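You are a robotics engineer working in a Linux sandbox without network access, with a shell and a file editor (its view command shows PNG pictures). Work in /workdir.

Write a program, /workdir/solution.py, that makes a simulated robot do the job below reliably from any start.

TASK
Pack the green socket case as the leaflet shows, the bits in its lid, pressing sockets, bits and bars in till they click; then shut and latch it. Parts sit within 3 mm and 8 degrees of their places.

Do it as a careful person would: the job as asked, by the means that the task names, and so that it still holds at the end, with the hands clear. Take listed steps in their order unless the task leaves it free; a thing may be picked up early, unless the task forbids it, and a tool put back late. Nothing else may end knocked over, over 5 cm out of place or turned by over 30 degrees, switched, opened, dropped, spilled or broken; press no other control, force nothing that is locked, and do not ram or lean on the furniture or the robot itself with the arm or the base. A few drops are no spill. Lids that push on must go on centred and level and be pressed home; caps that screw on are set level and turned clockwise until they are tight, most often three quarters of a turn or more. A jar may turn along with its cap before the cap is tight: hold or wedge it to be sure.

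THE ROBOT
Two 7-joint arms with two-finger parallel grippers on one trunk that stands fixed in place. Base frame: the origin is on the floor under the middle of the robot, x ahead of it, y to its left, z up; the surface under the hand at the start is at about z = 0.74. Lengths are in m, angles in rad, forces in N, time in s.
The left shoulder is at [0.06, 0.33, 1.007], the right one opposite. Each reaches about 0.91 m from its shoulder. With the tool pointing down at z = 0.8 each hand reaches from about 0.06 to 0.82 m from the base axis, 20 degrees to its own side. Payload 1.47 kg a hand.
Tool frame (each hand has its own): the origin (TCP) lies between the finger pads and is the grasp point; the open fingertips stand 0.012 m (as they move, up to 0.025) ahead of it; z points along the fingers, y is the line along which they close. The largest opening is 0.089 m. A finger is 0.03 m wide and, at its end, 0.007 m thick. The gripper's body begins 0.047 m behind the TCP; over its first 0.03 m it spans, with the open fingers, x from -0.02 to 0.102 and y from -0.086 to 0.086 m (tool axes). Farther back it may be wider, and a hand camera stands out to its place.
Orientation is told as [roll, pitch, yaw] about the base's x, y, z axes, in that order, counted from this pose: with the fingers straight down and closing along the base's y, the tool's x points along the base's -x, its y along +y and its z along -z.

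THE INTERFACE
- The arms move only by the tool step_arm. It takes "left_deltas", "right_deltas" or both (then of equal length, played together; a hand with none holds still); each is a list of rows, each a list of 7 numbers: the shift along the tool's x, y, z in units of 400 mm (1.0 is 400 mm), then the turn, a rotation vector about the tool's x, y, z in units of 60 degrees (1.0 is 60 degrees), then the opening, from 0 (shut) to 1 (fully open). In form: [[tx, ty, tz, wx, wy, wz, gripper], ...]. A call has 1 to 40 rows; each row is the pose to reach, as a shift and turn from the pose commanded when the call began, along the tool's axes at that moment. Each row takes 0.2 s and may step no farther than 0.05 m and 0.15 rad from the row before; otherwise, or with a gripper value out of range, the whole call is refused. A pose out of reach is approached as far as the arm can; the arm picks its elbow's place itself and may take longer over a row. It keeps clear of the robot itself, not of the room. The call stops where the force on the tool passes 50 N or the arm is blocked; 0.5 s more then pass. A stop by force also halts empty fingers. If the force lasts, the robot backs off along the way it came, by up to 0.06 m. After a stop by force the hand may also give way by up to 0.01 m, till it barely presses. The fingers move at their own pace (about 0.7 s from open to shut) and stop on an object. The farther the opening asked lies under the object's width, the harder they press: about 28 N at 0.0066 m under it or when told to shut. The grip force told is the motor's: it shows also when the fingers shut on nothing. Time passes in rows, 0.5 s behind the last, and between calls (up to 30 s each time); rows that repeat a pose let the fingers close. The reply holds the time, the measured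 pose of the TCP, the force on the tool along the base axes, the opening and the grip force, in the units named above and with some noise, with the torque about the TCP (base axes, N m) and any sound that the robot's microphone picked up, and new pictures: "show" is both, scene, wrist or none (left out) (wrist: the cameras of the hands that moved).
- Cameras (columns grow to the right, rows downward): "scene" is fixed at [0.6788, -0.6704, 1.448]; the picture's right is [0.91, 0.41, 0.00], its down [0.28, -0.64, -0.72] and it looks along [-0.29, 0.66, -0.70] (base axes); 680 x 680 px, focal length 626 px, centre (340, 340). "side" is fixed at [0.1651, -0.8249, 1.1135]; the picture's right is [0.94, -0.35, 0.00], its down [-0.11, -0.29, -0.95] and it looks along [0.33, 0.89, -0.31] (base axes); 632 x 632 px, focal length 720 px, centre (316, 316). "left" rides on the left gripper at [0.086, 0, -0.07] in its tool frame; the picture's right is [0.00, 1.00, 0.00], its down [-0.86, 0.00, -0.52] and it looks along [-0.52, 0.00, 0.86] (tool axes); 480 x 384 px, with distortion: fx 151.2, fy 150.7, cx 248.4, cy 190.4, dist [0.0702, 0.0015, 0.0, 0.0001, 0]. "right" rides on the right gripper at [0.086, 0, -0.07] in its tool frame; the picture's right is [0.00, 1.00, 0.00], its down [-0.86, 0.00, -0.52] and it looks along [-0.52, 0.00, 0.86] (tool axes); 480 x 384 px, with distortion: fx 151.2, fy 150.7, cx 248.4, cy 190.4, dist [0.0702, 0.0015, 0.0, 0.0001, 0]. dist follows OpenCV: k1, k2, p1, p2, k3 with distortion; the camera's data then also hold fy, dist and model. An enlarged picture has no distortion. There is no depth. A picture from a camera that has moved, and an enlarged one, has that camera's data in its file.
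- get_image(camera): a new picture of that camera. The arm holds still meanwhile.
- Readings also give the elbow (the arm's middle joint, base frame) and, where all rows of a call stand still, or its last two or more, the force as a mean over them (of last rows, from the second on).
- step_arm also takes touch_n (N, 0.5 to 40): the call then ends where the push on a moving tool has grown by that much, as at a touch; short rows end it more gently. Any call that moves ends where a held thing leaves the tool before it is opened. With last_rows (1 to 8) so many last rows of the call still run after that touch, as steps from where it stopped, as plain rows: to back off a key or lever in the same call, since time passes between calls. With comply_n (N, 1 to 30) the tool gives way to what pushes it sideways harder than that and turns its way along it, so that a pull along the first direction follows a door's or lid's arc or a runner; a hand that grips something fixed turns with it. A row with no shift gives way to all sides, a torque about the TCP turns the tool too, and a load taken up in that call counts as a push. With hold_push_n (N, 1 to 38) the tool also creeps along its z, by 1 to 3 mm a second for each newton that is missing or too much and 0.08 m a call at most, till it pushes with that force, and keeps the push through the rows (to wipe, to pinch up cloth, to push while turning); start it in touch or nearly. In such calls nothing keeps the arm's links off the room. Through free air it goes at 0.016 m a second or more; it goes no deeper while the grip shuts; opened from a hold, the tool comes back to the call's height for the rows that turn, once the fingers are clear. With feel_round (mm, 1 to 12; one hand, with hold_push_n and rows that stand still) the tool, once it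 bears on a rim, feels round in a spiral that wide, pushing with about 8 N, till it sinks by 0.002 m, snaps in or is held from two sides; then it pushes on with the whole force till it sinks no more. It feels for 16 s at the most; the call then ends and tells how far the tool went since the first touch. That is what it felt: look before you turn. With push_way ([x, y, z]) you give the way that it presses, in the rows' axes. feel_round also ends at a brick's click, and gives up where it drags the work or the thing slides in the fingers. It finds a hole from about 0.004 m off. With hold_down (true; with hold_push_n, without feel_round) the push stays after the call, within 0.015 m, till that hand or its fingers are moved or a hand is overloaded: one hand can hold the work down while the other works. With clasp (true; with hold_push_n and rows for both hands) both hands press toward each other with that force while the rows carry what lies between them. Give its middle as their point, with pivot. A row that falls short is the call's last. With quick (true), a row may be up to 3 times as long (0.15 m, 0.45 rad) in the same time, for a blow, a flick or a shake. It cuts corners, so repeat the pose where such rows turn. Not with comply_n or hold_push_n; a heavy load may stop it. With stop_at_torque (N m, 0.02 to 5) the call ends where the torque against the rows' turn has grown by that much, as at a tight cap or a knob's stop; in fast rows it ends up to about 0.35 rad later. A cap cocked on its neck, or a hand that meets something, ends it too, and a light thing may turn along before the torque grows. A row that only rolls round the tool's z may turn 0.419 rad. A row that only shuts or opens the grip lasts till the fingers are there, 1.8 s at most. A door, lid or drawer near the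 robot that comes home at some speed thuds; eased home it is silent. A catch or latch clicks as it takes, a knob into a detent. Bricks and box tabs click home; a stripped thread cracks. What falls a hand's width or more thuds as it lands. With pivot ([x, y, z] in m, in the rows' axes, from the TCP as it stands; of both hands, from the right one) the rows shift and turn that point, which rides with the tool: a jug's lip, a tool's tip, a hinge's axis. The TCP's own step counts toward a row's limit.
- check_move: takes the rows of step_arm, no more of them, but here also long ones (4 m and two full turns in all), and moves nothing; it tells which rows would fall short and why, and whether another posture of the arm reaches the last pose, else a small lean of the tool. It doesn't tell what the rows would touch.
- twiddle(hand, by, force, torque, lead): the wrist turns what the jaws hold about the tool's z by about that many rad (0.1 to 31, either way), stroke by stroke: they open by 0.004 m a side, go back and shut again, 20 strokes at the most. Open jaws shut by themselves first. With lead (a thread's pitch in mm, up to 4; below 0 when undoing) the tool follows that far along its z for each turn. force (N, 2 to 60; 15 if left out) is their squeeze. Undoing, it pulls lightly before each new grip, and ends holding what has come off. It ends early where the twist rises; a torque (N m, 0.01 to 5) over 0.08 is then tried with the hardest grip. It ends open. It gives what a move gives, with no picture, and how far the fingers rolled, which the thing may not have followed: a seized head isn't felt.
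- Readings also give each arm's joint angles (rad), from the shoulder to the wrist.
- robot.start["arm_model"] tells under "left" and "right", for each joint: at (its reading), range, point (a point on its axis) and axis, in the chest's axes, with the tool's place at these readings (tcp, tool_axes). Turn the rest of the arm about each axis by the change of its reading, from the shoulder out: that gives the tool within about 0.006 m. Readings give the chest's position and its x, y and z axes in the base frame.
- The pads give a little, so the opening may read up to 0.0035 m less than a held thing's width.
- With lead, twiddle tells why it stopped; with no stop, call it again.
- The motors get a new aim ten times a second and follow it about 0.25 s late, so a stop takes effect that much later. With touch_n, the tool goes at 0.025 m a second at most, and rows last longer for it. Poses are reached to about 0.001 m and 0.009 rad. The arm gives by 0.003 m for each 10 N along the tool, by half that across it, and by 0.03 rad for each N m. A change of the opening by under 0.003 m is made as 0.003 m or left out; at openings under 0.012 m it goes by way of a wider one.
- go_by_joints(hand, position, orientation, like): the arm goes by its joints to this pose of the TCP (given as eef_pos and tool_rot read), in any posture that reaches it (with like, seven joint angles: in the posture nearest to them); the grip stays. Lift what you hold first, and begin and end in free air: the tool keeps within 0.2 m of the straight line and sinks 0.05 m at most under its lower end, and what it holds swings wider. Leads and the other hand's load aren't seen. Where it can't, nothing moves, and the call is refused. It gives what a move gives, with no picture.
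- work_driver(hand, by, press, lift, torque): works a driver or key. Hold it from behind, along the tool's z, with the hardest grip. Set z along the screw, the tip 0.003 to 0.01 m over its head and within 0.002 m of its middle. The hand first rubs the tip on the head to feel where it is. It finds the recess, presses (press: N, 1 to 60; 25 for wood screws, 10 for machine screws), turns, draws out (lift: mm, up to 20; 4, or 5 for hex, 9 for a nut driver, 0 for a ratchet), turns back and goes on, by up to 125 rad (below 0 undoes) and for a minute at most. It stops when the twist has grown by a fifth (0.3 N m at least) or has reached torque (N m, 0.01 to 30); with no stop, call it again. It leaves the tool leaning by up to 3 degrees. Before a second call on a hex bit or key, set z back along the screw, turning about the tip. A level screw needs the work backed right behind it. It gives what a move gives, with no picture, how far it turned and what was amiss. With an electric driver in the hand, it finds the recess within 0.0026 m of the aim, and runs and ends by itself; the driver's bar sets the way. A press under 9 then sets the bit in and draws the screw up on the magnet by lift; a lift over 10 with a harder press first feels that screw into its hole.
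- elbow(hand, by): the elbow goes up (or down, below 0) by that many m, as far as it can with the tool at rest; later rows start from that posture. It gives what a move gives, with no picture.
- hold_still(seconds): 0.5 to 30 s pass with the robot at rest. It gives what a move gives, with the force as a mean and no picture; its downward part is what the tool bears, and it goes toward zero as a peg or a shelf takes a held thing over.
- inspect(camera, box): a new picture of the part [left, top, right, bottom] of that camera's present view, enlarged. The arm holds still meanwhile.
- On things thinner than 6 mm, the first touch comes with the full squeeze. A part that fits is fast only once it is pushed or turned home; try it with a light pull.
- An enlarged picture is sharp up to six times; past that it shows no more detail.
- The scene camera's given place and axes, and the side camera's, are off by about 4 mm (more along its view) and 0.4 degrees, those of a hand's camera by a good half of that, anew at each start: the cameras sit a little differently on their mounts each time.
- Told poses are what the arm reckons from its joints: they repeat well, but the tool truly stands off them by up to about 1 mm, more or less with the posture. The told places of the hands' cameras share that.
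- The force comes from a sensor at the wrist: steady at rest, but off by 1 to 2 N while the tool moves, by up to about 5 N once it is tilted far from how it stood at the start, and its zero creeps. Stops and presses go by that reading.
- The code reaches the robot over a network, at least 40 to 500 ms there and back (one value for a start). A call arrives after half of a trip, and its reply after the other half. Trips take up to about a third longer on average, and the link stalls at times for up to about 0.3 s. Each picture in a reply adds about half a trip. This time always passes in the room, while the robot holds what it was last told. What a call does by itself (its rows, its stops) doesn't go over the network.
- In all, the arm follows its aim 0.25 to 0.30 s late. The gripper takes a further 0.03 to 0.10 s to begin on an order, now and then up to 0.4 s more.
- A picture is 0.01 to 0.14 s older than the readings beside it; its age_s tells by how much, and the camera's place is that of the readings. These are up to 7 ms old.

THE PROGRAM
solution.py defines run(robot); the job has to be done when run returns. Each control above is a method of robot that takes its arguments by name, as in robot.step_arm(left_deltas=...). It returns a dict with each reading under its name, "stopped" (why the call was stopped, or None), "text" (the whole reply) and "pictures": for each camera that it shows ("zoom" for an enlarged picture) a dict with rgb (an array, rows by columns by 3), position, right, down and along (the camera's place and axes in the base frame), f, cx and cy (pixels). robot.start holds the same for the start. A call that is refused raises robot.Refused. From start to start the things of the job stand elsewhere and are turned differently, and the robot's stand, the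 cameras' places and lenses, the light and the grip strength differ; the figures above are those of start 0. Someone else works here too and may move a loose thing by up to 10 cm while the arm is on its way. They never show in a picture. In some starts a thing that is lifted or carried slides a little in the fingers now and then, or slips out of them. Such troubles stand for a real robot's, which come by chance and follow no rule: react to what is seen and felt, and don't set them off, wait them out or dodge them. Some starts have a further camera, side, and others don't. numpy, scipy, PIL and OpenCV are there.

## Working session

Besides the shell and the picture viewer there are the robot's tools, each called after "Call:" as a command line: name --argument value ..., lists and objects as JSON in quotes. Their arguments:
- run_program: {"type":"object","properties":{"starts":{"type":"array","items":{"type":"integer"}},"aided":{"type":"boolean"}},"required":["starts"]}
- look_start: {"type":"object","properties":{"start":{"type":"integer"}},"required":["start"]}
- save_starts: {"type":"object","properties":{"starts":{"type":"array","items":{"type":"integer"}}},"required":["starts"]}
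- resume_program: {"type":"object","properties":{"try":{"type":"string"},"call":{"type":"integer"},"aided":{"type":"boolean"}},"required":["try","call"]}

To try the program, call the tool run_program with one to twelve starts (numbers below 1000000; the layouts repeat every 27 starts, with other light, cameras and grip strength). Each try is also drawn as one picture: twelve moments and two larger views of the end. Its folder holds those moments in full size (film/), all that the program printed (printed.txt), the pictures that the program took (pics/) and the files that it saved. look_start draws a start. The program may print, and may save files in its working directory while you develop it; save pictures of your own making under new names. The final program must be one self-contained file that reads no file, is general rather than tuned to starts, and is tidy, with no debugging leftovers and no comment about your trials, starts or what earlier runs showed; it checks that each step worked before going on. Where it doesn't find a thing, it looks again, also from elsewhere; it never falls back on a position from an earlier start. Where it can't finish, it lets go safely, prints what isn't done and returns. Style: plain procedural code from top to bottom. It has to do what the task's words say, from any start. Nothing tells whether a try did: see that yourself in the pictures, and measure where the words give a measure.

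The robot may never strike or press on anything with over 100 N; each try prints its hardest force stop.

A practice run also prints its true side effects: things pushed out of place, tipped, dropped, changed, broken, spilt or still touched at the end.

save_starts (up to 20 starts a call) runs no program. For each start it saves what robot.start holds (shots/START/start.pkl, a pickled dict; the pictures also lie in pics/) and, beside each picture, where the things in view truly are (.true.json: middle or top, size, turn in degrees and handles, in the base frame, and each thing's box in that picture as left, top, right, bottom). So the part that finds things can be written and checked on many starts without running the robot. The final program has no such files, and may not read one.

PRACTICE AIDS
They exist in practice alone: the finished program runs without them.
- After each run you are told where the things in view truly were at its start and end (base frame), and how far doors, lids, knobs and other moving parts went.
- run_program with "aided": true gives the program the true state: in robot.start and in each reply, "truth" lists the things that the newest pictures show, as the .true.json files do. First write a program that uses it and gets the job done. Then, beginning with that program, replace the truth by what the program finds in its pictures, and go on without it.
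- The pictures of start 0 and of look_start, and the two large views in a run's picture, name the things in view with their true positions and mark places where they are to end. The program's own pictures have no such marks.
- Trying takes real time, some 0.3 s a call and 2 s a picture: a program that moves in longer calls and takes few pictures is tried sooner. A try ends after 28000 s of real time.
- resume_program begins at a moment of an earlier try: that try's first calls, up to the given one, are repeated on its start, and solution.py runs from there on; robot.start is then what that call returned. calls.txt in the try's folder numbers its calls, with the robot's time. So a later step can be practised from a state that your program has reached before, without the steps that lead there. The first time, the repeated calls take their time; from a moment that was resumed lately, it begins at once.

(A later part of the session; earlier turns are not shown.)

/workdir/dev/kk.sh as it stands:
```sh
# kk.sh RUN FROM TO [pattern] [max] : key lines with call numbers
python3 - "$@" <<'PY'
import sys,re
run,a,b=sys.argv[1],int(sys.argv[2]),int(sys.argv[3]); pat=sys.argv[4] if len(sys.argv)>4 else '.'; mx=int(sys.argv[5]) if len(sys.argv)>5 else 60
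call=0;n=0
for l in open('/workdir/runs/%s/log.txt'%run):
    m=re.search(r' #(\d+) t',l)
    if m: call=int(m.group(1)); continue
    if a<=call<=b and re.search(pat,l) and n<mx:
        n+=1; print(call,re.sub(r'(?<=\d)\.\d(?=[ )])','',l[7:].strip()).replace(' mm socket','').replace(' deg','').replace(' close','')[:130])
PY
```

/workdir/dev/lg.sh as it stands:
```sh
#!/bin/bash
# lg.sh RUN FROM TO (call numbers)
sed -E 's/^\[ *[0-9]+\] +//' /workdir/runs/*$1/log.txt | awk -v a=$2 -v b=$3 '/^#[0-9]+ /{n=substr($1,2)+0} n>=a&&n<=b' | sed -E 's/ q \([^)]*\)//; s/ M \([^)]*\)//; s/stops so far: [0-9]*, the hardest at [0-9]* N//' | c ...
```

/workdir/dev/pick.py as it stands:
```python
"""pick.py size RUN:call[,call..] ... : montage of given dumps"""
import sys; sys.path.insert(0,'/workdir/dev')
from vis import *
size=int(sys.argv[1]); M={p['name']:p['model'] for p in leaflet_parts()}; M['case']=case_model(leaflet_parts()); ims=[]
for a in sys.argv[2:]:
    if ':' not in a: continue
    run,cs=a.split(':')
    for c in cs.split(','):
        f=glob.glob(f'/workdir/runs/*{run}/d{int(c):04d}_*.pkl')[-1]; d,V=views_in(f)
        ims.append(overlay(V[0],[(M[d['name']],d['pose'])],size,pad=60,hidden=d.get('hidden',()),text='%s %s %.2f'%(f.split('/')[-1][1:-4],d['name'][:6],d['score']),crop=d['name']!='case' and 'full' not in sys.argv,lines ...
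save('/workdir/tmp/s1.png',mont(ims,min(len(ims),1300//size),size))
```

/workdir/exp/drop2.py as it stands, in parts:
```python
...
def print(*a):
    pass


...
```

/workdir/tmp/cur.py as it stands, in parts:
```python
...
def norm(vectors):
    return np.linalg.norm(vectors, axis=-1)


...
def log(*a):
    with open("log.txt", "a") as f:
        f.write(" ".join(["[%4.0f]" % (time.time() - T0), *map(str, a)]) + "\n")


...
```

```bash
cd /workdir && bash dev/kk.sh 035_start0 946 1371 'drag|!!!|sight|move' 24; bash dev/lg.sh 035_start0 1012 1020 14 170
```

```text
948 !!!!! dropped
1003 sight orange bit (-0 -0 -0) 4 0.66 (15 69 14) (-0.40 -0.92 -0.00)
1003 --- drag orange bit left (-1 -2) twist 23 cost 4 from (15 69 14) (-0.40 -0.92 -0.00)
1014 sight orange bit (-1 0 0) 2 0.67 (15 69 15) (-0.40 -0.92 0.04)
1014 --- drag orange bit left (-1 -2) twist 24 cost 4 from (15 69 15) (-0.40 -0.92 0.04)
1025 sight orange bit (-1 0 -0) 4 0.65 (15 69 14) (-0.40 -0.92 0.04)
1025 --- drag orange bit left (0 -6) twist 24 cost 4 from (15 69 14) (-0.40 -0.92 0.04)
1036 sight orange bit (-1 0 0) 3 0.65 (16 69 15) (-0.38 -0.93 0.04)
1036 --- drag orange bit left (-1 -2) twist 22 cost 4 from (16 69 15) (-0.38 -0.93 0.04)
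1048 sight orange bit (-2 3 -1) 22 0.63 (16 69 15) (-0.37 -0.93 -0.00)
1048 --- drag orange bit left (-1 -2) twist 22 cost 4 from (16 69 15) (-0.37 -0.93 -0.00)
1057 --- move orange bit left (-0 -0) cost 9 room -0 open 55/50 (552 256 748)
1061 sight orange bit (-2 1 0) 7 0.66 (15 69 14) (-0.38 -0.92 -0.01)
1067 sight orange bit (-0 -0 0) 1 0.68 (16 69 15) (-0.39 -0.92 0.01)
1067 --- drag orange bit left (-1 -2) twist 23 cost 4 from (16 69 15) (-0.39 -0.92 0.01)
1080 sight orange bit (-2 1 0) 11 0.62 (16 69 16) (-0.37 -0.92 0.08)
1080 --- drag orange bit left (0 -6) twist 22 cost 4 from (16 69 16) (-0.37 -0.92 0.08)
1091 sight orange bit (-1 2 -2) 14 0.62 (15 70 13) (-0.37 -0.91 -0.16)
1091 --- drag orange bit left (-1 -2) twist 22 cost 5 from (15 70 13) (-0.37 -0.91 -0.16)
1103 sight orange bit (-3 1 2) 22 0.63 (16 69 15) (-0.36 -0.93 0.01)
1103 --- drag orange bit left (-1 -2) twist 21 cost 3 from (16 69 15) (-0.36 -0.93 0.01)
1114 sight orange bit (-2 1 -0) 3 0.64 (15 69 14) (-0.38 -0.92 0.06)
1114 --- drag orange bit left (0 -3) twist 23 cost 4 from (15 69 14) (-0.38 -0.92 0.06)
1123 --- move orange bit left (3 -25) cost 9 room -0 open 62/50 (552 256 748)
#1012 t1342 l n3 (394.6 159.7 849.6) (114 -0 10) err (-0.9 -0.6 -0.4) F (0.0 -0.3 -0.8) w 0.0/0.0 g21  
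#1014 t1343 l n3 (469.1 192.6 850.3) (114 -0 10) err (0.4 0.0 0.3) F (0.1 -0.3 -0.4) w 0.0/0.0 g20  
case (0.2 0.2 -1.1) 0.1 deg 0.65
sight orange bit (-1.1 0.8 0.7) 2.7 deg 0.67 close (15.7 69.6 15.8) (-0.40 -0.92 0.04)
--- drag orange bit left (-1.1 -2.8) twist 24 cost 4.1 from (15.7 69.6 15.8) (-0.40 -0.92 0.04)
#1017 t1354 l n3 (463.8 118.3 835.6) (113 0 -0) err (0.6 -0.5 0.6) F (0.1 -0.5 -0.7) w 0.0/0.0 g20  
#1018 t1355 l n2 (463.1 118.9 807.1) (113 0 -0) err (-0.1 0.1 -0.2) F (0.1 -0.4 -0.6) w 0.0/0.0 g21  
#1019 t1358 l n10 (463.8 118.8 786.7) (113 0 -0) err (0.6 0.0 7.4) F (0.1 -0.6 -0.4) w 0.0/0.0 g21 {'touch_n': 3} stopped in row 10 (left hand): TOUCH
#1020 t1359 l n1 (464.1 118.7 786.8) (113 0 0) err (0.3 -0.1 2.6) F (-0.9 0.1 3.5) w 0.0/0.0 g22  
```

```bash
cd /workdir && bash dev/lg.sh 035_start0 1021 1022 4 170; bash dev/lg.sh 035_start10 2205 2211 8 170; echo; bash dev/lg.sh 035_start10 3012 3049 44 150 | cut -c1-150
```

```text
#1021 t1360 l n4 (464.4 118.2 786.7) (118 -0 0) err (1.7 2.0 2.5) F (0.0 -0.3 -0.2) w 0.0/0.0 g20 {'touch_n': 8} stopped in row 3 (left hand): TOUCH
#1022 t1361 l n4 (464.6 118.2 835.5) (118 -0 0) err (0.2 0.0 0.5) F (0.1 -0.6 -0.7) w 0.0/0.0 g20  
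#2206 t3213 r n1 (400.2 -71.8 864.4) (-132 -0 10) err (-0.1 -0.3 -0.6) F (-1.1 2.0 0.5) w 60.0/60.0 g0  
#2207 t3216 r n0 (300.9 -499.7 1029.3) (-132 -0 -0) err (0.9 0.3 -0.7) F (-0.8 1.8 0.2) w 60.0/60.0 g0  
#2208 t3217 r n1 (300.7 -499.7 1029.4) (-132 0 -0) err (0.7 0.3 -0.6) F (-0.8 1.9 0.2) w 60.0/60.0 g0  
#2209 t3220 l n0 (478.9 -34.6 865.0) (85 -0 -0) err (0.5 1.1 0.0) F (1.3 -0.1 0.3) w 60.3/60.0 g0  
#2210 t3222 l n2 (479.1 -35.4 835.6) (85 -0 -0) err (0.7 0.3 0.6) F (1.2 -0.3 0.1) w 0.0/0.0 g21  
#2211 t3223 l n3 (478.1 -35.6 804.6) (85 -0 -0) err (-0.3 0.1 -0.2) F (1.4 -0.3 0.4) w 0.0/0.0 g21  

#3013 t4470 r n1 (402.5 -73.7 864.7) (-132 -0 10) err (0.2 -0.6 -0.3) F (-0.5 2.5 0.7) w 60.0/60.0 g0  
#3014 t4473 r n0 (468.4 -45.2 865.0) (178 -0 -22) err (-0.3 -0.2 0.0) F (-0.4 2.4 0.7) w 60.0/60.0 g0  
#3015 t4474 r n2 (467.7 -45.4 835.1) (178 -0 -22) err (-1.0 -0.4 0.1) F (-0.3 2.3 0.9) w 29.1/29.3 g0  
#3016 t4476 r n1 (468.5 -45.1 864.2) (178 -0 -22) err (-0.2 -0.1 -0.8) F (-0.3 2.4 0.7) w 29.1/29.3 g0  
#3017 t4478 r n0 (403.9 -82.7 865.2) (177 -0 10) err (0.7 -0.3 0.2) F (-0.6 2.4 0.8) w 29.1/29.3 g0  
#3018 t4479 r n1 (402.9 -81.6 849.5) (177 -0 10) err (-0.3 0.8 -0.5) F (-0.6 2.2 1.0) w 29.1/29.3 g0  
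#3020 t4482 r n3 (407.6 -3.5 850.5) (177 0 10) err (0.8 -1.0 0.5) F (-0.5 2.5 0.9) w 29.1/29.3 g0  
case (-0.5 0.6 -0.7) -0.1 deg 0.60
sight white bit (-1.3 0.6 -0.1) 7.4 deg 0.60 close (-21.5 -123.0 13.9) (0.99 -0.05 -0.16)
#3023 t4485 r n1 (407.0 -3.5 864.7) (177 0 10) err (0.2 -1.0 -0.3) F (-0.6 2.4 0.8) w 29.1/29.3 g0  
#3024 t4487 r n0 (469.1 -45.9 866.2) (178 0 -22) err (0.4 -0.9 1.2) F (-0.5 2.4 0.7) w 29.1/29.3 g0  
#3025 t4488 r n2 (468.9 -45.2 835.1) (178 0 -22) err (0.2 -0.2 0.1) F (-0.3 2.6 0.8) w 29.1/29.3 g0  
#3026 t4489 r n2 (470.5 -44.8 807.1) (175 0 -29) err (0.2 -0.5 0.1) F (-0.3 2.3 0.6) w 29.1/29.3 g0  
#3027 t4492 r n11 (470.6 -44.7 776.8) (175 0 -29) err (0.3 -0.4 -0.2) F (-0.2 2.6 0.7) w 29.1/29.3 g0 {'touch_n': 5} 
#3028 t4498 r n1 (470.2 -46.8 777.0) (176 -0 -29) err (-0.1 -2.5 -0.0) F (-1.9 -1.4 2.2) w 21.6/0.0 g28  
#3029 t4499 r n1 (470.2 -46.8 777.1) (176 -0 -29) err (0.0 0.0 0.1) F (0.3 1.9 0.4) w 21.6/0.0 g28  
#3030 t4500 r n3 (469.1 -46.3 777.1) (177 -1 -29) err (-1.1 0.5 -5.9) F (-1.2 2.2 -0.3) w 21.3/0.0 g28 {'touch_n': 5}  | stopped in row 3 (right hand)
pull 0.8999999999999999
#3031 t4502 r n4 (470.0 -46.9 832.0) (175 0 -29) err (0.9 -0.6 -3.0) F (1.1 3.8 -8.0) w 21.6/0.0 g28  
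#3032 t4503 r n5 (555.8 -130.7 832.9) (177 1 -21) err (-3.0 -3.1 -2.1) F (-3.7 3.4 -6.4) w 21.9/0.0 g28  
held white bit (-1.9 0.2 0.3) 2.3 deg 0.52
#3034 t4505 r n3 (560.1 -129.3 801.8) (175 -0 -19) err (-0.7 -2.1 1.1) F (-2.4 4.6 -2.9) w 21.9/0.0 g28  
#3035 t4508 r n15 (559.7 -129.9 775.5) (176 -0 -19) err (-1.1 -2.7 16.8) F (-0.5 3.3 0.9) w 21.6/0.0 g27 {'touch_n': 3.5}  | stopped in row 12 (right 
put down at (4.8)
#3036 t4509 r n6 (559.7 -129.9 775.5) (176 -0 -19) err (-1.1 -2.7 16.8) F (-0.9 2.6 0.9) w 21.6/0.0 g28 {'touch_n': 3.5}  | stopped in row 2 (right ha
put down at (4.8)
#3037 t4510 r n6 (559.6 -129.9 775.5) (176 -1 -19) err (-1.2 -2.7 16.8) F (-0.7 2.3 2.2) w 21.3/0.0 g28 {'touch_n': 3.5}  | stopped in row 2 (right ha
put down at (4.8)
#3038 t4511 r n1 (559.6 -130.9 775.5) (175 0 -19) err (0.0 -1.0 0.0) F (-1.5 0.3 1.0) w 32.4/33.3 g0  
#3039 t4514 r n4 (559.3 -128.6 834.2) (175 0 -19) err (-0.3 1.3 -0.8) F (-0.5 2.5 0.4) w 32.7/33.3 g0  
--- move white bit left (0 0) cost 0.0 room 6.0 open 29/17 seat
#3040 t4515 r n1 (559.7 -129.2 864.2) (175 0 -19) err (0.1 0.7 -0.8) F (-0.3 2.6 0.4) w 32.7/33.3 g0  
#3041 t4518 r n0 (299.7 -500.1 1029.6) (-132 0 0) err (-0.3 -0.1 -0.4) F (-0.3 2.6 0.6) w 32.7/33.3 g0  
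#3042 t4518 r n1 (300.4 -499.9 1029.7) (-132 0 0) err (0.4 0.1 -0.3) F (-0.3 2.7 0.7) w 32.7/33.3 g0  
#3043 t4522 l n0 (568.1 -128.3 864.3) (178 -0 -0) err (-1.4 -0.2 -0.7) F (1.2 0.0 0.1) w 0.0/0.0 g21  
#3044 t4523 l n2 (569.5 -128.5 835.0) (178 -0 0) err (0.0 -0.4 0.0) F (1.1 0.0 0.4) w 28.8/29.3 g0  
sight white bit (-1.3 -0.4 0.0) 0.6 deg 0.62
#3046 t4525 l n3 (568.5 -128.6 798.5) (177 0 0) err (0.3 -0.1 -0.1) F (1.4 -0.1 0.4) w 28.8/29.3 g0  
#3047 t4528 l n11 (568.1 -128.9 769.6) (177 0 0) err (-0.1 -0.4 1.0) F (1.2 -1.4 2.1) w 28.8/29.3 g0 {'touch_n': 5} 
#3048 t4529 l n1 (568.1 -129.6 769.9) (177 0 0) err (-0.1 -1.1 1.3) F (0.5 -0.9 3.3) w 20.7/0.0 g28  
#3049 t4530 l n5 (567.3 -127.8 797.9) (177 1 -1) err (-0.9 0.7 -37.1) F (0.6 -0.6 -8.0) w 21.6/0.0 g28   | stopped in row 3 (left hand): the held thin
!!!!! the left hand was stopped: stopped in row 3 (left hand): the held thing left the tool; the commanded pose is now the measured one
```

```bash
cd /workdir && cat > dev/dragstat.py <<'EOF'
import sys,re,glob,numpy as np
vec=lambda s:[np.array([float(x) for x in m.split()]) for m in re.findall(r'\(([-\d. ]+)\)',s)]
for f in sorted(glob.glob('/workdir/runs/%s*/log.txt'%sys.argv[1])):
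    L=open(f).read().split('\n'); seen={}
    for i,l in enumerate(L):
        if '--- drag' not in l: continue
        name=re.search(r'drag (.*) (left|right)',l).group(1); seen[name]=seen.get(name,0)+1
        if seen[name]>int(sys.argv[2]): continue
        mv,p,a=vec(l); tw=float(re.search(r'twist (\S+)',l).group(1))
        j=next((k for k in range(i+1,len(L)) if 'close' in L[k] or '!!!' in L[k]),None)
        if j is None or '!!!' in L[j]: continue
        _,p2,a2=vec(L[j])
        d=[k for k in range(i,j) if "'touch_n': 8" in L[k] or 'hold_push' in L[k]][-1]
        F0=vec(L[d-1])[3]; F1=vec(L[d])[3]; went=np.linalg.norm((vec(L[d])[0]-vec(L[d-1])[0])[:2]); tt=(vec(L[d])[1][0]-vec(L[d-1])[1][0]+180)%360-180
        got=np.degrees(np.arctan2(a2[1],a2[0])-np.arctan2(a[1],a[0])); got=(got+180)%360-180
        print(f.split('start')[1][:-8],re.search(r'#\d+',L[d]).group(0),name[:7],np.round(p).astype(int),'h%.0f s%.1f'%(np.degrees(np.arctan2(a[1],a[0])),a[2]),'want',np.round(mv).astype(int),'%.0f'%tw,'tool %.0f %.0f'%(went,tt),'got',np.round(p2-p).astype(int)[:2],'%.0f'%got,'F%.0f'%F0[2],np.round(F1).astype(int),'STOP' if 'stopped' in L[d] else '')
EOF
python3 dev/dragstat.py 035 2 | sed 's/  */ /g; s/\[ /[/g'
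```

```text
0 #866 red bit [-19 -13 14] h80 s-0.0 want [0 9] 10 tool 8 10 got [0 0] 3 F2 [0 -1 3] 
0 #877 red bit [-19 -13 15] h83 s-0.1 want [-1 -3] 7 tool 1 7 got [0 0] 3 F3 [-1 3 6] 
0 #1010 orange [16 70 15] h-113 s-0.0 want [-1 -3] 23 tool 1 1 got [0 0] 0 F3 [0 0 0] STOP
0 #1021 orange [16 70 16] h-113 s0.0 want [-1 -3] 24 tool 1 5 got [0 0] 0 F4 [0 0 0] STOP
0 #1487 yellow [-21 -122 13] h-2 s-0.0 want [-13 0] 0 tool 12 0 got [-1 0] 0 F3 [2 -1 2] 
0 #1506 yellow [-22 -122 14] h-2 s-0.0 want [-13 0] 0 tool 12 0 got [-1 0] 2 F4 [2 -1 3] 
0 #2130 green b [100 -123 21] h-157 s0.3 want [2 23] -23 tool 23 -23 got [-1 4] 1 F3 [1 -1 0] 
0 #2149 green b [99 -120 23] h-156 s0.4 want [4 12] 0 tool 14 0 got [0 1] 4 F3 [1 -1 0] 
0 #2355 white b [107 -22 13] h113 s0.0 want [0 3] -23 tool 2 -23 got [0 1] -21 F4 [0 -1 4] 
1 #1785 red bit [-20 32 16] h-68 s0.0 want [0 -13] -22 tool 1 -4 got [-1 0] -3 F3 [0 0 0] STOP
1 #1799 red bit [-20 32 16] h-71 s0.1 want [0 -18] -19 tool 4 -5 got [0 0] -6 F3 [0 0 1] STOP
1 #2693 yellow [19 -26 14] h105 s0.0 want [3 -3] -15 tool 1 -7 got [0 0] 1 F2 [0 0 2] STOP
1 #2704 yellow [19 -26 13] h106 s0.1 want [-2 -2] -16 tool 3 -15 got [0 0] -1 F3 [0 0 0] STOP
1 #2964 green b [103 16 13] h117 s-0.1 want [1 -3] -27 tool 2 -9 got [1 0] -4 F4 [0 0 0] STOP
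1 #2976 green b [104 16 15] h113 s-0.0 want [0 -3] -23 tool 3 -23 got [6 -2] -23 F3 [0 0 2] 
10 #684 short b [117 58 13] h76 s-0.1 want [1 -5] 15 tool 4 15 got [-4 -1] 8 F3 [0 1 3] 
10 #1080 orange [28 37 15] h-77 s0.1 want [0 -1] -13 tool 1 -6 got [0 0] -1 F3 [0 -2 2] STOP
10 #1091 orange [27 38 14] h-78 s0.0 want [-2 -2] -12 tool 1 -12 got [0 0] -4 F4 [1 2 4] 
10 #1306 yellow [-31 110 15] h-38 s-0.0 want [-10 -9] 37 tool 3 11 got [0 0] 2 F4 [0 0 1] STOP
10 #1320 yellow [-31 110 14] h-36 s-0.0 want [-10 -9] 36 tool 2 8 got [0 0] -1 F4 [1 0 0] STOP
10 #2214 white b [-20 -122 12] h-3 s-0.1 want [-13 0] 0 tool 9 0 got [0 0] -1 F4 [0 0 3] STOP
10 #2233 white b [-20 -123 15] h-3 s0.0 want [-13 0] 0 tool 11 0 got [0 0] 1 F6 [4 0 5] 
11 #339 13 mm s [96 -40 20] h0 s1.0 want [9 0] 0 tool 8 0 got [8 -1] 76 F2 [-2 0 3] 
11 #987 red bit [111 30 14] h-107 s0.0 want [1 3] 17 tool 3 17 got [4 2] 17 F2 [0 -1 2] 
11 #1135 orange [-25 25 14] h-83 s-0.0 want [6 -17] -8 tool 3 -2 got [0 0] -1 F2 [0 0 1] STOP
11 #1154 orange [-25 25 14] h-83 s-0.0 want [6 -17] -7 tool 5 -3 got [0 0] -2 F2 [0 1 -2] STOP
11 #1872 green b [115 -97 13] h-97 s-0.0 want [0 17] 7 tool 1 1 got [1 1] 1 F5 [1 2 2] STOP
11 #1885 green b [116 -96 14] h-96 s-0.0 want [1 17] 6 tool 6 2 got [1 2] 2 F6 [0 2 3] STOP
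11 #2070 white b [-18 33 14] h-78 s-0.0 want [-7 -14] -12 tool 17 -12 got [-1 0] -6 F2 [-1 0 -2] 
11 #2109 white b [-19 34 12] h-83 s-0.1 want [-18 -17] 0 tool 25 0 got [-4 -1] 2 F2 [0 0 -2] 
18 #413 14 mm s [99 -43 16] h11 s1.0 want [9 0] 0 tool 8 0 got [8 3] -104 F2 [-2 0 5] 
18 #729 short b [102 -36 12] h97 s-0.1 want [3 5] -7 tool 6 -7 got [3 4] -4 F3 [0 0 3] 
18 #1003 red bit [-25 -119 15] h-8 s0.0 want [2 -2] 8 tool 3 7 got [0 0] 2 F4 [-2 1 6] 
18 #1022 red bit [-24 -119 14] h-6 s0.0 want [-12 -6] 0 tool 11 0 got [0 0] -0 F4 [0 0 4] STOP
18 #3770 green b [23 -106 15] h65 s-0.0 want [1 30] 25 tool 12 10 got [1 0] 4 F4 [-1 1 3] STOP
18 #3789 green b [24 -105 14] h69 s0.1 want [0 43] 21 tool 16 8 got [0 0] 4 F3 [-1 1 4] STOP
3 #839 short b [63 46 23] h92 s-0.4 want [3 34] 0 tool 35 0 got [-6 9] 41 F4 [0 1 0] 
3 #870 short b [62 46 24] h91 s-0.4 want [-3 9] 0 tool 8 0 got [0 0] 2 F4 [3 -2 0] 
3 #1818 orange [-18 14 14] h78 s-0.0 want [-1 -3] 12 tool 2 12 got [-6 0] 9 F4 [0 2 4] 
3 #1965 yellow [107 32 14] h59 s-0.0 want [0 6] 30 tool 6 31 got [2 4] 29 F4 [0 0 4] 
4 #558 15 mm s [99 116 21] h-135 s1.0 want [12 -4] 0 tool 12 0 got [12 -5] 79 F4 [-2 1 5] 
4 #908 short b [27 36 12] h95 s-0.0 want [-4 8] 0 tool 6 0 got [-6 0] -2 F3 [0 1 3] STOP
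4 #922 short b [21 36 12] h93 s-0.0 want [-6 12] 0 tool 14 1 got [-1 0] 0 F3 [0 0 0] 
4 #1557 red bit [-37 -117 15] h-164 s0.0 want [-12 -5] -16 tool 6 -11 got [0 0] -6 F3 [0 0 1] STOP
4 #1611 red bit [-37 -116 15] h-168 s0.0 want [-3 -8] -12 tool 9 -11 got [1 0] -12 F3 [2 -1 4] 
4 #4020 orange [97 -94 14] h-96 s0.0 want [12 13] 0 tool 17 0 got [9 9] -0 F2 [-1 -2 4] 
4 #4199 yellow [114 36 15] h80 s-0.0 want [2 6] 10 tool 5 10 got [2 5] 9 F2 [-1 -2 3] 
4 #4510 white b [111 11 15] h64 s-0.1 want [-4 -4] 26 tool 5 26 got [-2 -3] 15 F2 [0 1 4] 
4 #4529 white b [109 8 14] h79 s0.0 want [-2 -2] 11 tool 2 11 got [0 -1] 9 F2 [0 0 4] 
8 #1749 short b [63 53 25] h91 s-0.3 want [-2 46] 0 tool 45 0 got [-1 23] 9 F4 [-1 -1 0] 
8 #1780 short b [63 53 25] h91 s-0.4 want [-3 -1] 0 tool 1 1 got [2 -16] 5 F3 [0 2 3] 
8 #2504 red bit [-20 -13 16] h76 s0.1 want [0 6] 14 tool 5 14 got [0 0] 9 F4 [-1 -2 3] 
8 #2659 orange [113 -3 13] h-115 s0.0 want [8 19] -65 tool 4 -16 got [0 -1] -0 F4 [-2 -1 2] STOP
8 #2678 orange [113 -4 16] h-115 s0.1 want [-3 -6] 25 tool 3 14 got [0 1] 2 F4 [-2 -1 1] STOP
8 #2849 yellow [-20 36 16] h-66 s0.1 want [1 -18] -24 tool 18 -24 got [-1 -2] -6 F0 [-1 0 0] 
8 #2868 yellow [-21 34 14] h-72 s-0.1 want [-3 -8] -18 tool 4 -10 got [0 -2] -6 F4 [-1 -1 0] STOP
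8 #3296 green b [117 -90 13] h-80 s0.0 want [-2 10] -10 tool 10 -9 got [0 4] -5 F5 [-1 -1 5] 
```

```bash
cd /workdir && bash dev/kk.sh 035_start3 2177 2267 . 16; bash dev/kk.sh 035_start1 427 620 'search|surv|!!' 8; bash dev/kk.sh 035_start3 439 731 'search|surv|!!|move' 5;  bash dev/kk.sh 035_start11 1404 1795 'search|surv|!!|move' 5; bash dev/kk.sh 035_start3 1514 1744 'search|surv|!!|move' 5
```

```text
2177 DROP hard white bit (96 -100 46) (-0.70 0.72 -0.00)
2179 !!!!! dropped
2186 calibrate left (-2 0 -0) 0.88
2195 calibrate left (-2 0 -0) 0.87
2206 calibrate right (1 0 -5) 0.85
2215 calibrate right (1 0 -5) 0.79
2215 case score 0.70
2226 match blue bit (64)
2226 match purple bit (76)
2226 match short bar (0 0) white bit (55 0)
2226 match short bar (51 0)
2226 match short bar (51 0 40 0)
2226 survey (493 104 740) ['short bar']
2234 sight white bit (2 -11 0) 175 0.52 (268 -360 8) (0.05 1.00 0.00)
2234 !!!!! there is no way to take the white bit
2240 sight white bit (3 2 0) 169 0.48 (272 -357 8) (-0.23 -0.97 0.00)
429 !!!!! dropped
474 survey (487 50 740) []
480 search 19 (78 -112 20) (58 -115 34) 0.43
484 search 19 (15 -112 20) (42 -78 43) 0.48
488 search 19 (78 -56 20) (49 -75 41) 0.44
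492 search 19 (15 -56 20) (45 -45 43) 0.46
498 search 19 (141 -112 20) (108 -101 11) 0.43
504 search 19 (78 -0 20) (56 -10 40) 0.40
441 !!!!! dropped
486 survey (495 104 740) []
492 search 19 (204 112 20) (205 112 24) 0.58
496 search 19 (204 56 20) (202 95 38) 0.28
502 search 19 (141 112 20) (118 108 17) 0.29
1406 !!!!! dropped
1448 survey (497 -53 740) []
1453 search yellow bit (204 112 20) (196 95 16) 0.58
1457 search yellow bit (204 56 20) (192 96 54) 0.44
1461 search yellow bit (141 112 20) (141 112 20) 0.00
1516 !!!!! dropped
1561 survey (495 104 740) ['red bit']
1567 search red bit (-48 -112 20) (-25 -117 23) 0.60
1571 search red bit (15 -112 20) (-26 -117 25) 0.59
1575 search red bit (-48 -56 20) (-93 -37 41) 0.43
```

```bash
cd /workdir && ls runs/035_start1/d0480* runs/035_start3/d2234* runs/035_start3/d0492* runs/035_start11/d1453*; ls runs/035_start18 | grep -E "d37[0-9][0-9]_sight" | head -2; ls runs/035_start3 | grep -E "d14[0-9][0-9]_sight" | tail -1; bash dev/kk.sh 035_start3 1380 1461 'sight|surv|!!|move' 8; sed -i "s/f=glob.glob(f'\(.*\)')\[-1\]/f=sorted(glob.glob(f'\1'))[-1]/" dev/pick.py; timeout 100 python3 dev/pick.py 400 035_start1:480 035_start3:2234,492
```

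```text
d3761_sight.pkl
d3780_sight.pkl
d1484_sight.pkl
1384 sight short bar (3 1 -15) 117 0.69 (62 44 24) (-0.02 0.93 -0.37)
1394 sight short bar (-0 -0 -1) 1 0.70 (62 44 23) (-0.03 0.94 -0.35)
1405 sight short bar (-5 -23 19) 121 0.64 (59 53 42) (0.03 -0.19 0.98)
1405 --- move short bar left (0 -35) cost 5 room 4 open 24/12 (424 -80 747)
1415 sight short bar (3 -8 -19) 122 0.73 (62 45 23) (-0.04 0.93 -0.36)
1425 sight short bar (0 -0 -0) 0 0.68 (62 44 23) (-0.04 0.94 -0.35)
1436 sight short bar (-4 -22 14) 115 0.63 (61 55 36) (0.07 -0.09 0.99)
1436 --- move short bar left (0 -35) cost 7 room 1 open 24/12 (568 304 747)ls: cannot access 'runs/035_start1/d0480*': No such file or directory
ls: cannot access 'runs/035_start3/d2234*': No such file or directory
ls: cannot access 'runs/035_start3/d0492*': No such file or directory
ls: cannot access 'runs/035_start11/d1453*': No such file or directory
Traceback (most recent call last):
  File "/workdir/dev/pick.py", line 9, in <module>
    f=sorted(glob.glob(f'/workdir/runs/*{run}/d{int(c):04d}_*.pkl'))[-1]; d,V=views_in(f)
      ~~~~~~~~~~~~~~~~~~~~~~~~~~~~~~~~~~~~~~~~~~~~~~~~~~~~~~~~~~~~~~^^^^
IndexError: list index out of range
```

View /workdir/tmp/s1.png

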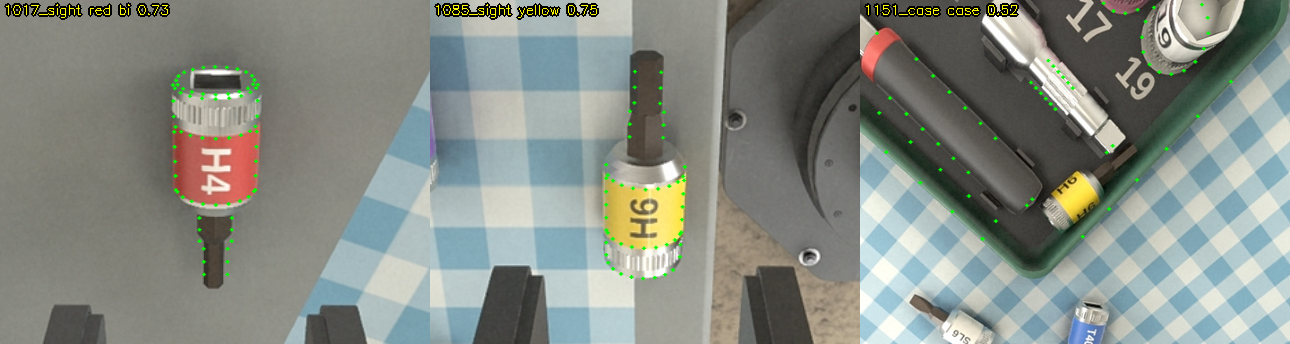

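```bash
cd /workdir && df -h . | tail -1; du -sh runs/035_*; for s in 1 3 8 11; do echo $s $(ls runs/035_start$s | grep -c search) $(ls runs/035_start$s | grep -c sight) $(ls runs/035_start$s | grep -c '^k') $(ls runs/035_start$s/pics | wc -l); done;  ls runs/035_start1 | grep search | head -12 | tr '\n' ' '; ls runs/035_start3 | grep -E "search|d22" | tr '\n' ' ' | cut -c1-600; ls runs/035_start1/pics | sed -n '100,104p'
```

```text
/dev/vda        252G   25G   57G  30% /
326M	runs/035_start0
643M	runs/035_start1
516M	runs/035_start10
413M	runs/035_start11
602M	runs/035_start18
367M	runs/035_start3
562M	runs/035_start4
554M	runs/035_start8
1 160 105 62 2390
3 57 116 69 1450
8 158 147 74 2444
11 58 94 62 1604
d0481_search.pkl d0485_search.pkl d0489_search.pkl d0493_search.pkl d0499_search.pkl d0505_search.pkl d0509_search.pkl d0515_search.pkl d0521_search.pkl d0525_search.pkl d0529_search.pkl d0535_search.pkl d0493_search.pkl d0497_search.pkl d0503_search.pkl d0507_search.pkl d0511_search.pkl d0517_search.pkl d0523_search.pkl d0527_search.pkl d0533_search.pkl d0539_search.pkl d0543_search.pkl d0549_search.pkl d0553_search.pkl d0559_search.pkl d0563_search.pkl d0569_search.pkl d0573_search.pkl d0579_search.pkl d0585_search.pkl d0591_search.pkl d0597_search.pkl d0601_search.pkl d0607_search.pkl d0611_search.pkl d0615_search.pkl d0827_search.pkl d1568_search.pkl d1572_search.pkl d1576_search.pkl d1580_search.pkl d1584_search.pkl d1590_search.pkl d1594_search.pkl d1598_search.pkl d1602_search.pkl d1608
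1015_zoom.png
1017_zoom.json
1017_zoom.png
1022_zoom.json
1022_zoom.png
```

```bash
cd /workdir && python3 - <<'EOF'
s=open('dev/pick.py').read()
s=s.replace("f=sorted(glob.glob(f'/workdir/runs/*{run}/d{int(c):04d}_*.pkl'))[-1]","f=sorted(glob.glob(f'/workdir/runs/*{run}/d{int(c):04d}_*.pkl') or glob.glob(f'/workdir/runs/*{run}/d{int(c)+1:04d}_*.pkl') or glob.glob(f'/workdir/runs/*{run}/d{int(c)+2:04d}_*.pkl'))[-1]")
open('dev/pick.py','w').write(s)
EOF
timeout 100 python3 dev/pick.py 320 035_start1:480 035_start3:2234,492,1394,1567 035_start11:1453 035_start18:3761,1022
```

```text
Traceback (most recent call last):
  File "/workdir/dev/pick.py", line 9, in <module>
    f=sorted(glob.glob(f'/workdir/runs/*{run}/d{int(c):04d}_*.pkl') or glob.glob(f'/workdir/runs/*{run}/d{int(c)+1:04d}_*.pkl') or glob.glob(f'/workdir/runs/*{run}/d{int(c)+2:04d}_*.pkl'))[-1]; d,V=views_in(f)
      ~~~~~~~~~~~~~~~~~~~~~~~~~~~~~~~~~~~~~~~~~~~~~~~~~~~~~~~~~~~~~~~~~~~~~~~~~~~~~~~~~~~~~~~~~~~~~~~~~~~~~~~~~~~~~~~~~~~~~~~~~~~~~~~~~~~~~~~~~~~~~~~~~~~~~~~~~~~~~~~~~~~~~~~~~~~~~~~~~~~~~~^^^^
IndexError: list index out of range
```

View /workdir/tmp/s1.png

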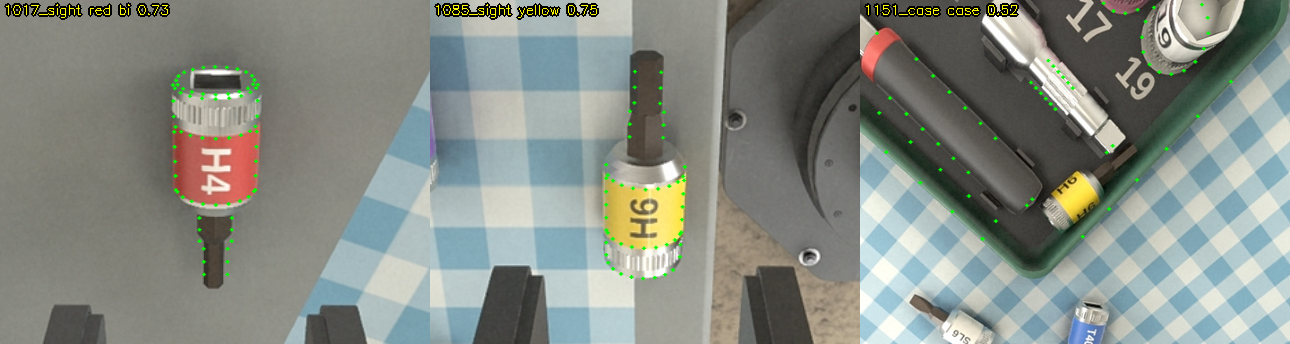

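```bash
cd /workdir; ls runs/035_start3 | grep -E "^d2[12]" | tr '\n' ' '; echo; ls runs/035_start3 | grep -E "^d(139|156)" | tr '\n' ' '; ls runs/035_start11 | grep -E "^d145" | tr '\n' ' '; ls runs/035_start18 | grep -E "^d(102|376)" | tr '\n' ' '; timeout 100 python3 dev/pick.py 320 035_start1:480 035_start8:625 035_start3:492,1394,1567 035_start11:1453 035_start18:3761 2>&1 | tail -1 | cut -c1-100; ls runs/035_start8 | grep search | head -2
```

```text
d2102_survey.pkl d2107_search.pkl d2117_case.pkl d2117_sight.pkl d2128_held.pkl d2136_sight.pkl d2142_case.pkl d2143_held.pkl d2145_case.pkl d2146_held.pkl d2171_sight.pkl d2228_survey.pkl d2235_sight.pkl d2241_sight.pkl d2247_sight.pkl d2253_sight.pkl d2259_sight.pkl d2265_sight.pkl 
d1396_case.pkl d1396_sight.pkl d1563_survey.pkl d1568_search.pkl d1450_survey.pkl d1454_search.pkl d1458_search.pkl d3761_case.pkl d3761_sight.pkl d0622_search.pkl
d0626_search.pkl
```

```bash
cd /workdir && timeout 100 python3 dev/pick.py 320 035_start1:481 035_start8:622 035_start3:2235,493,1396,1568 035_start11:1454 035_start18:3761 2>&1 | tail -1 | cut -c1-100; ls -la tmp/s1.png
```

```text
-rw-r--r-- 1 agent agent 1035080 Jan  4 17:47 tmp/s1.png
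```

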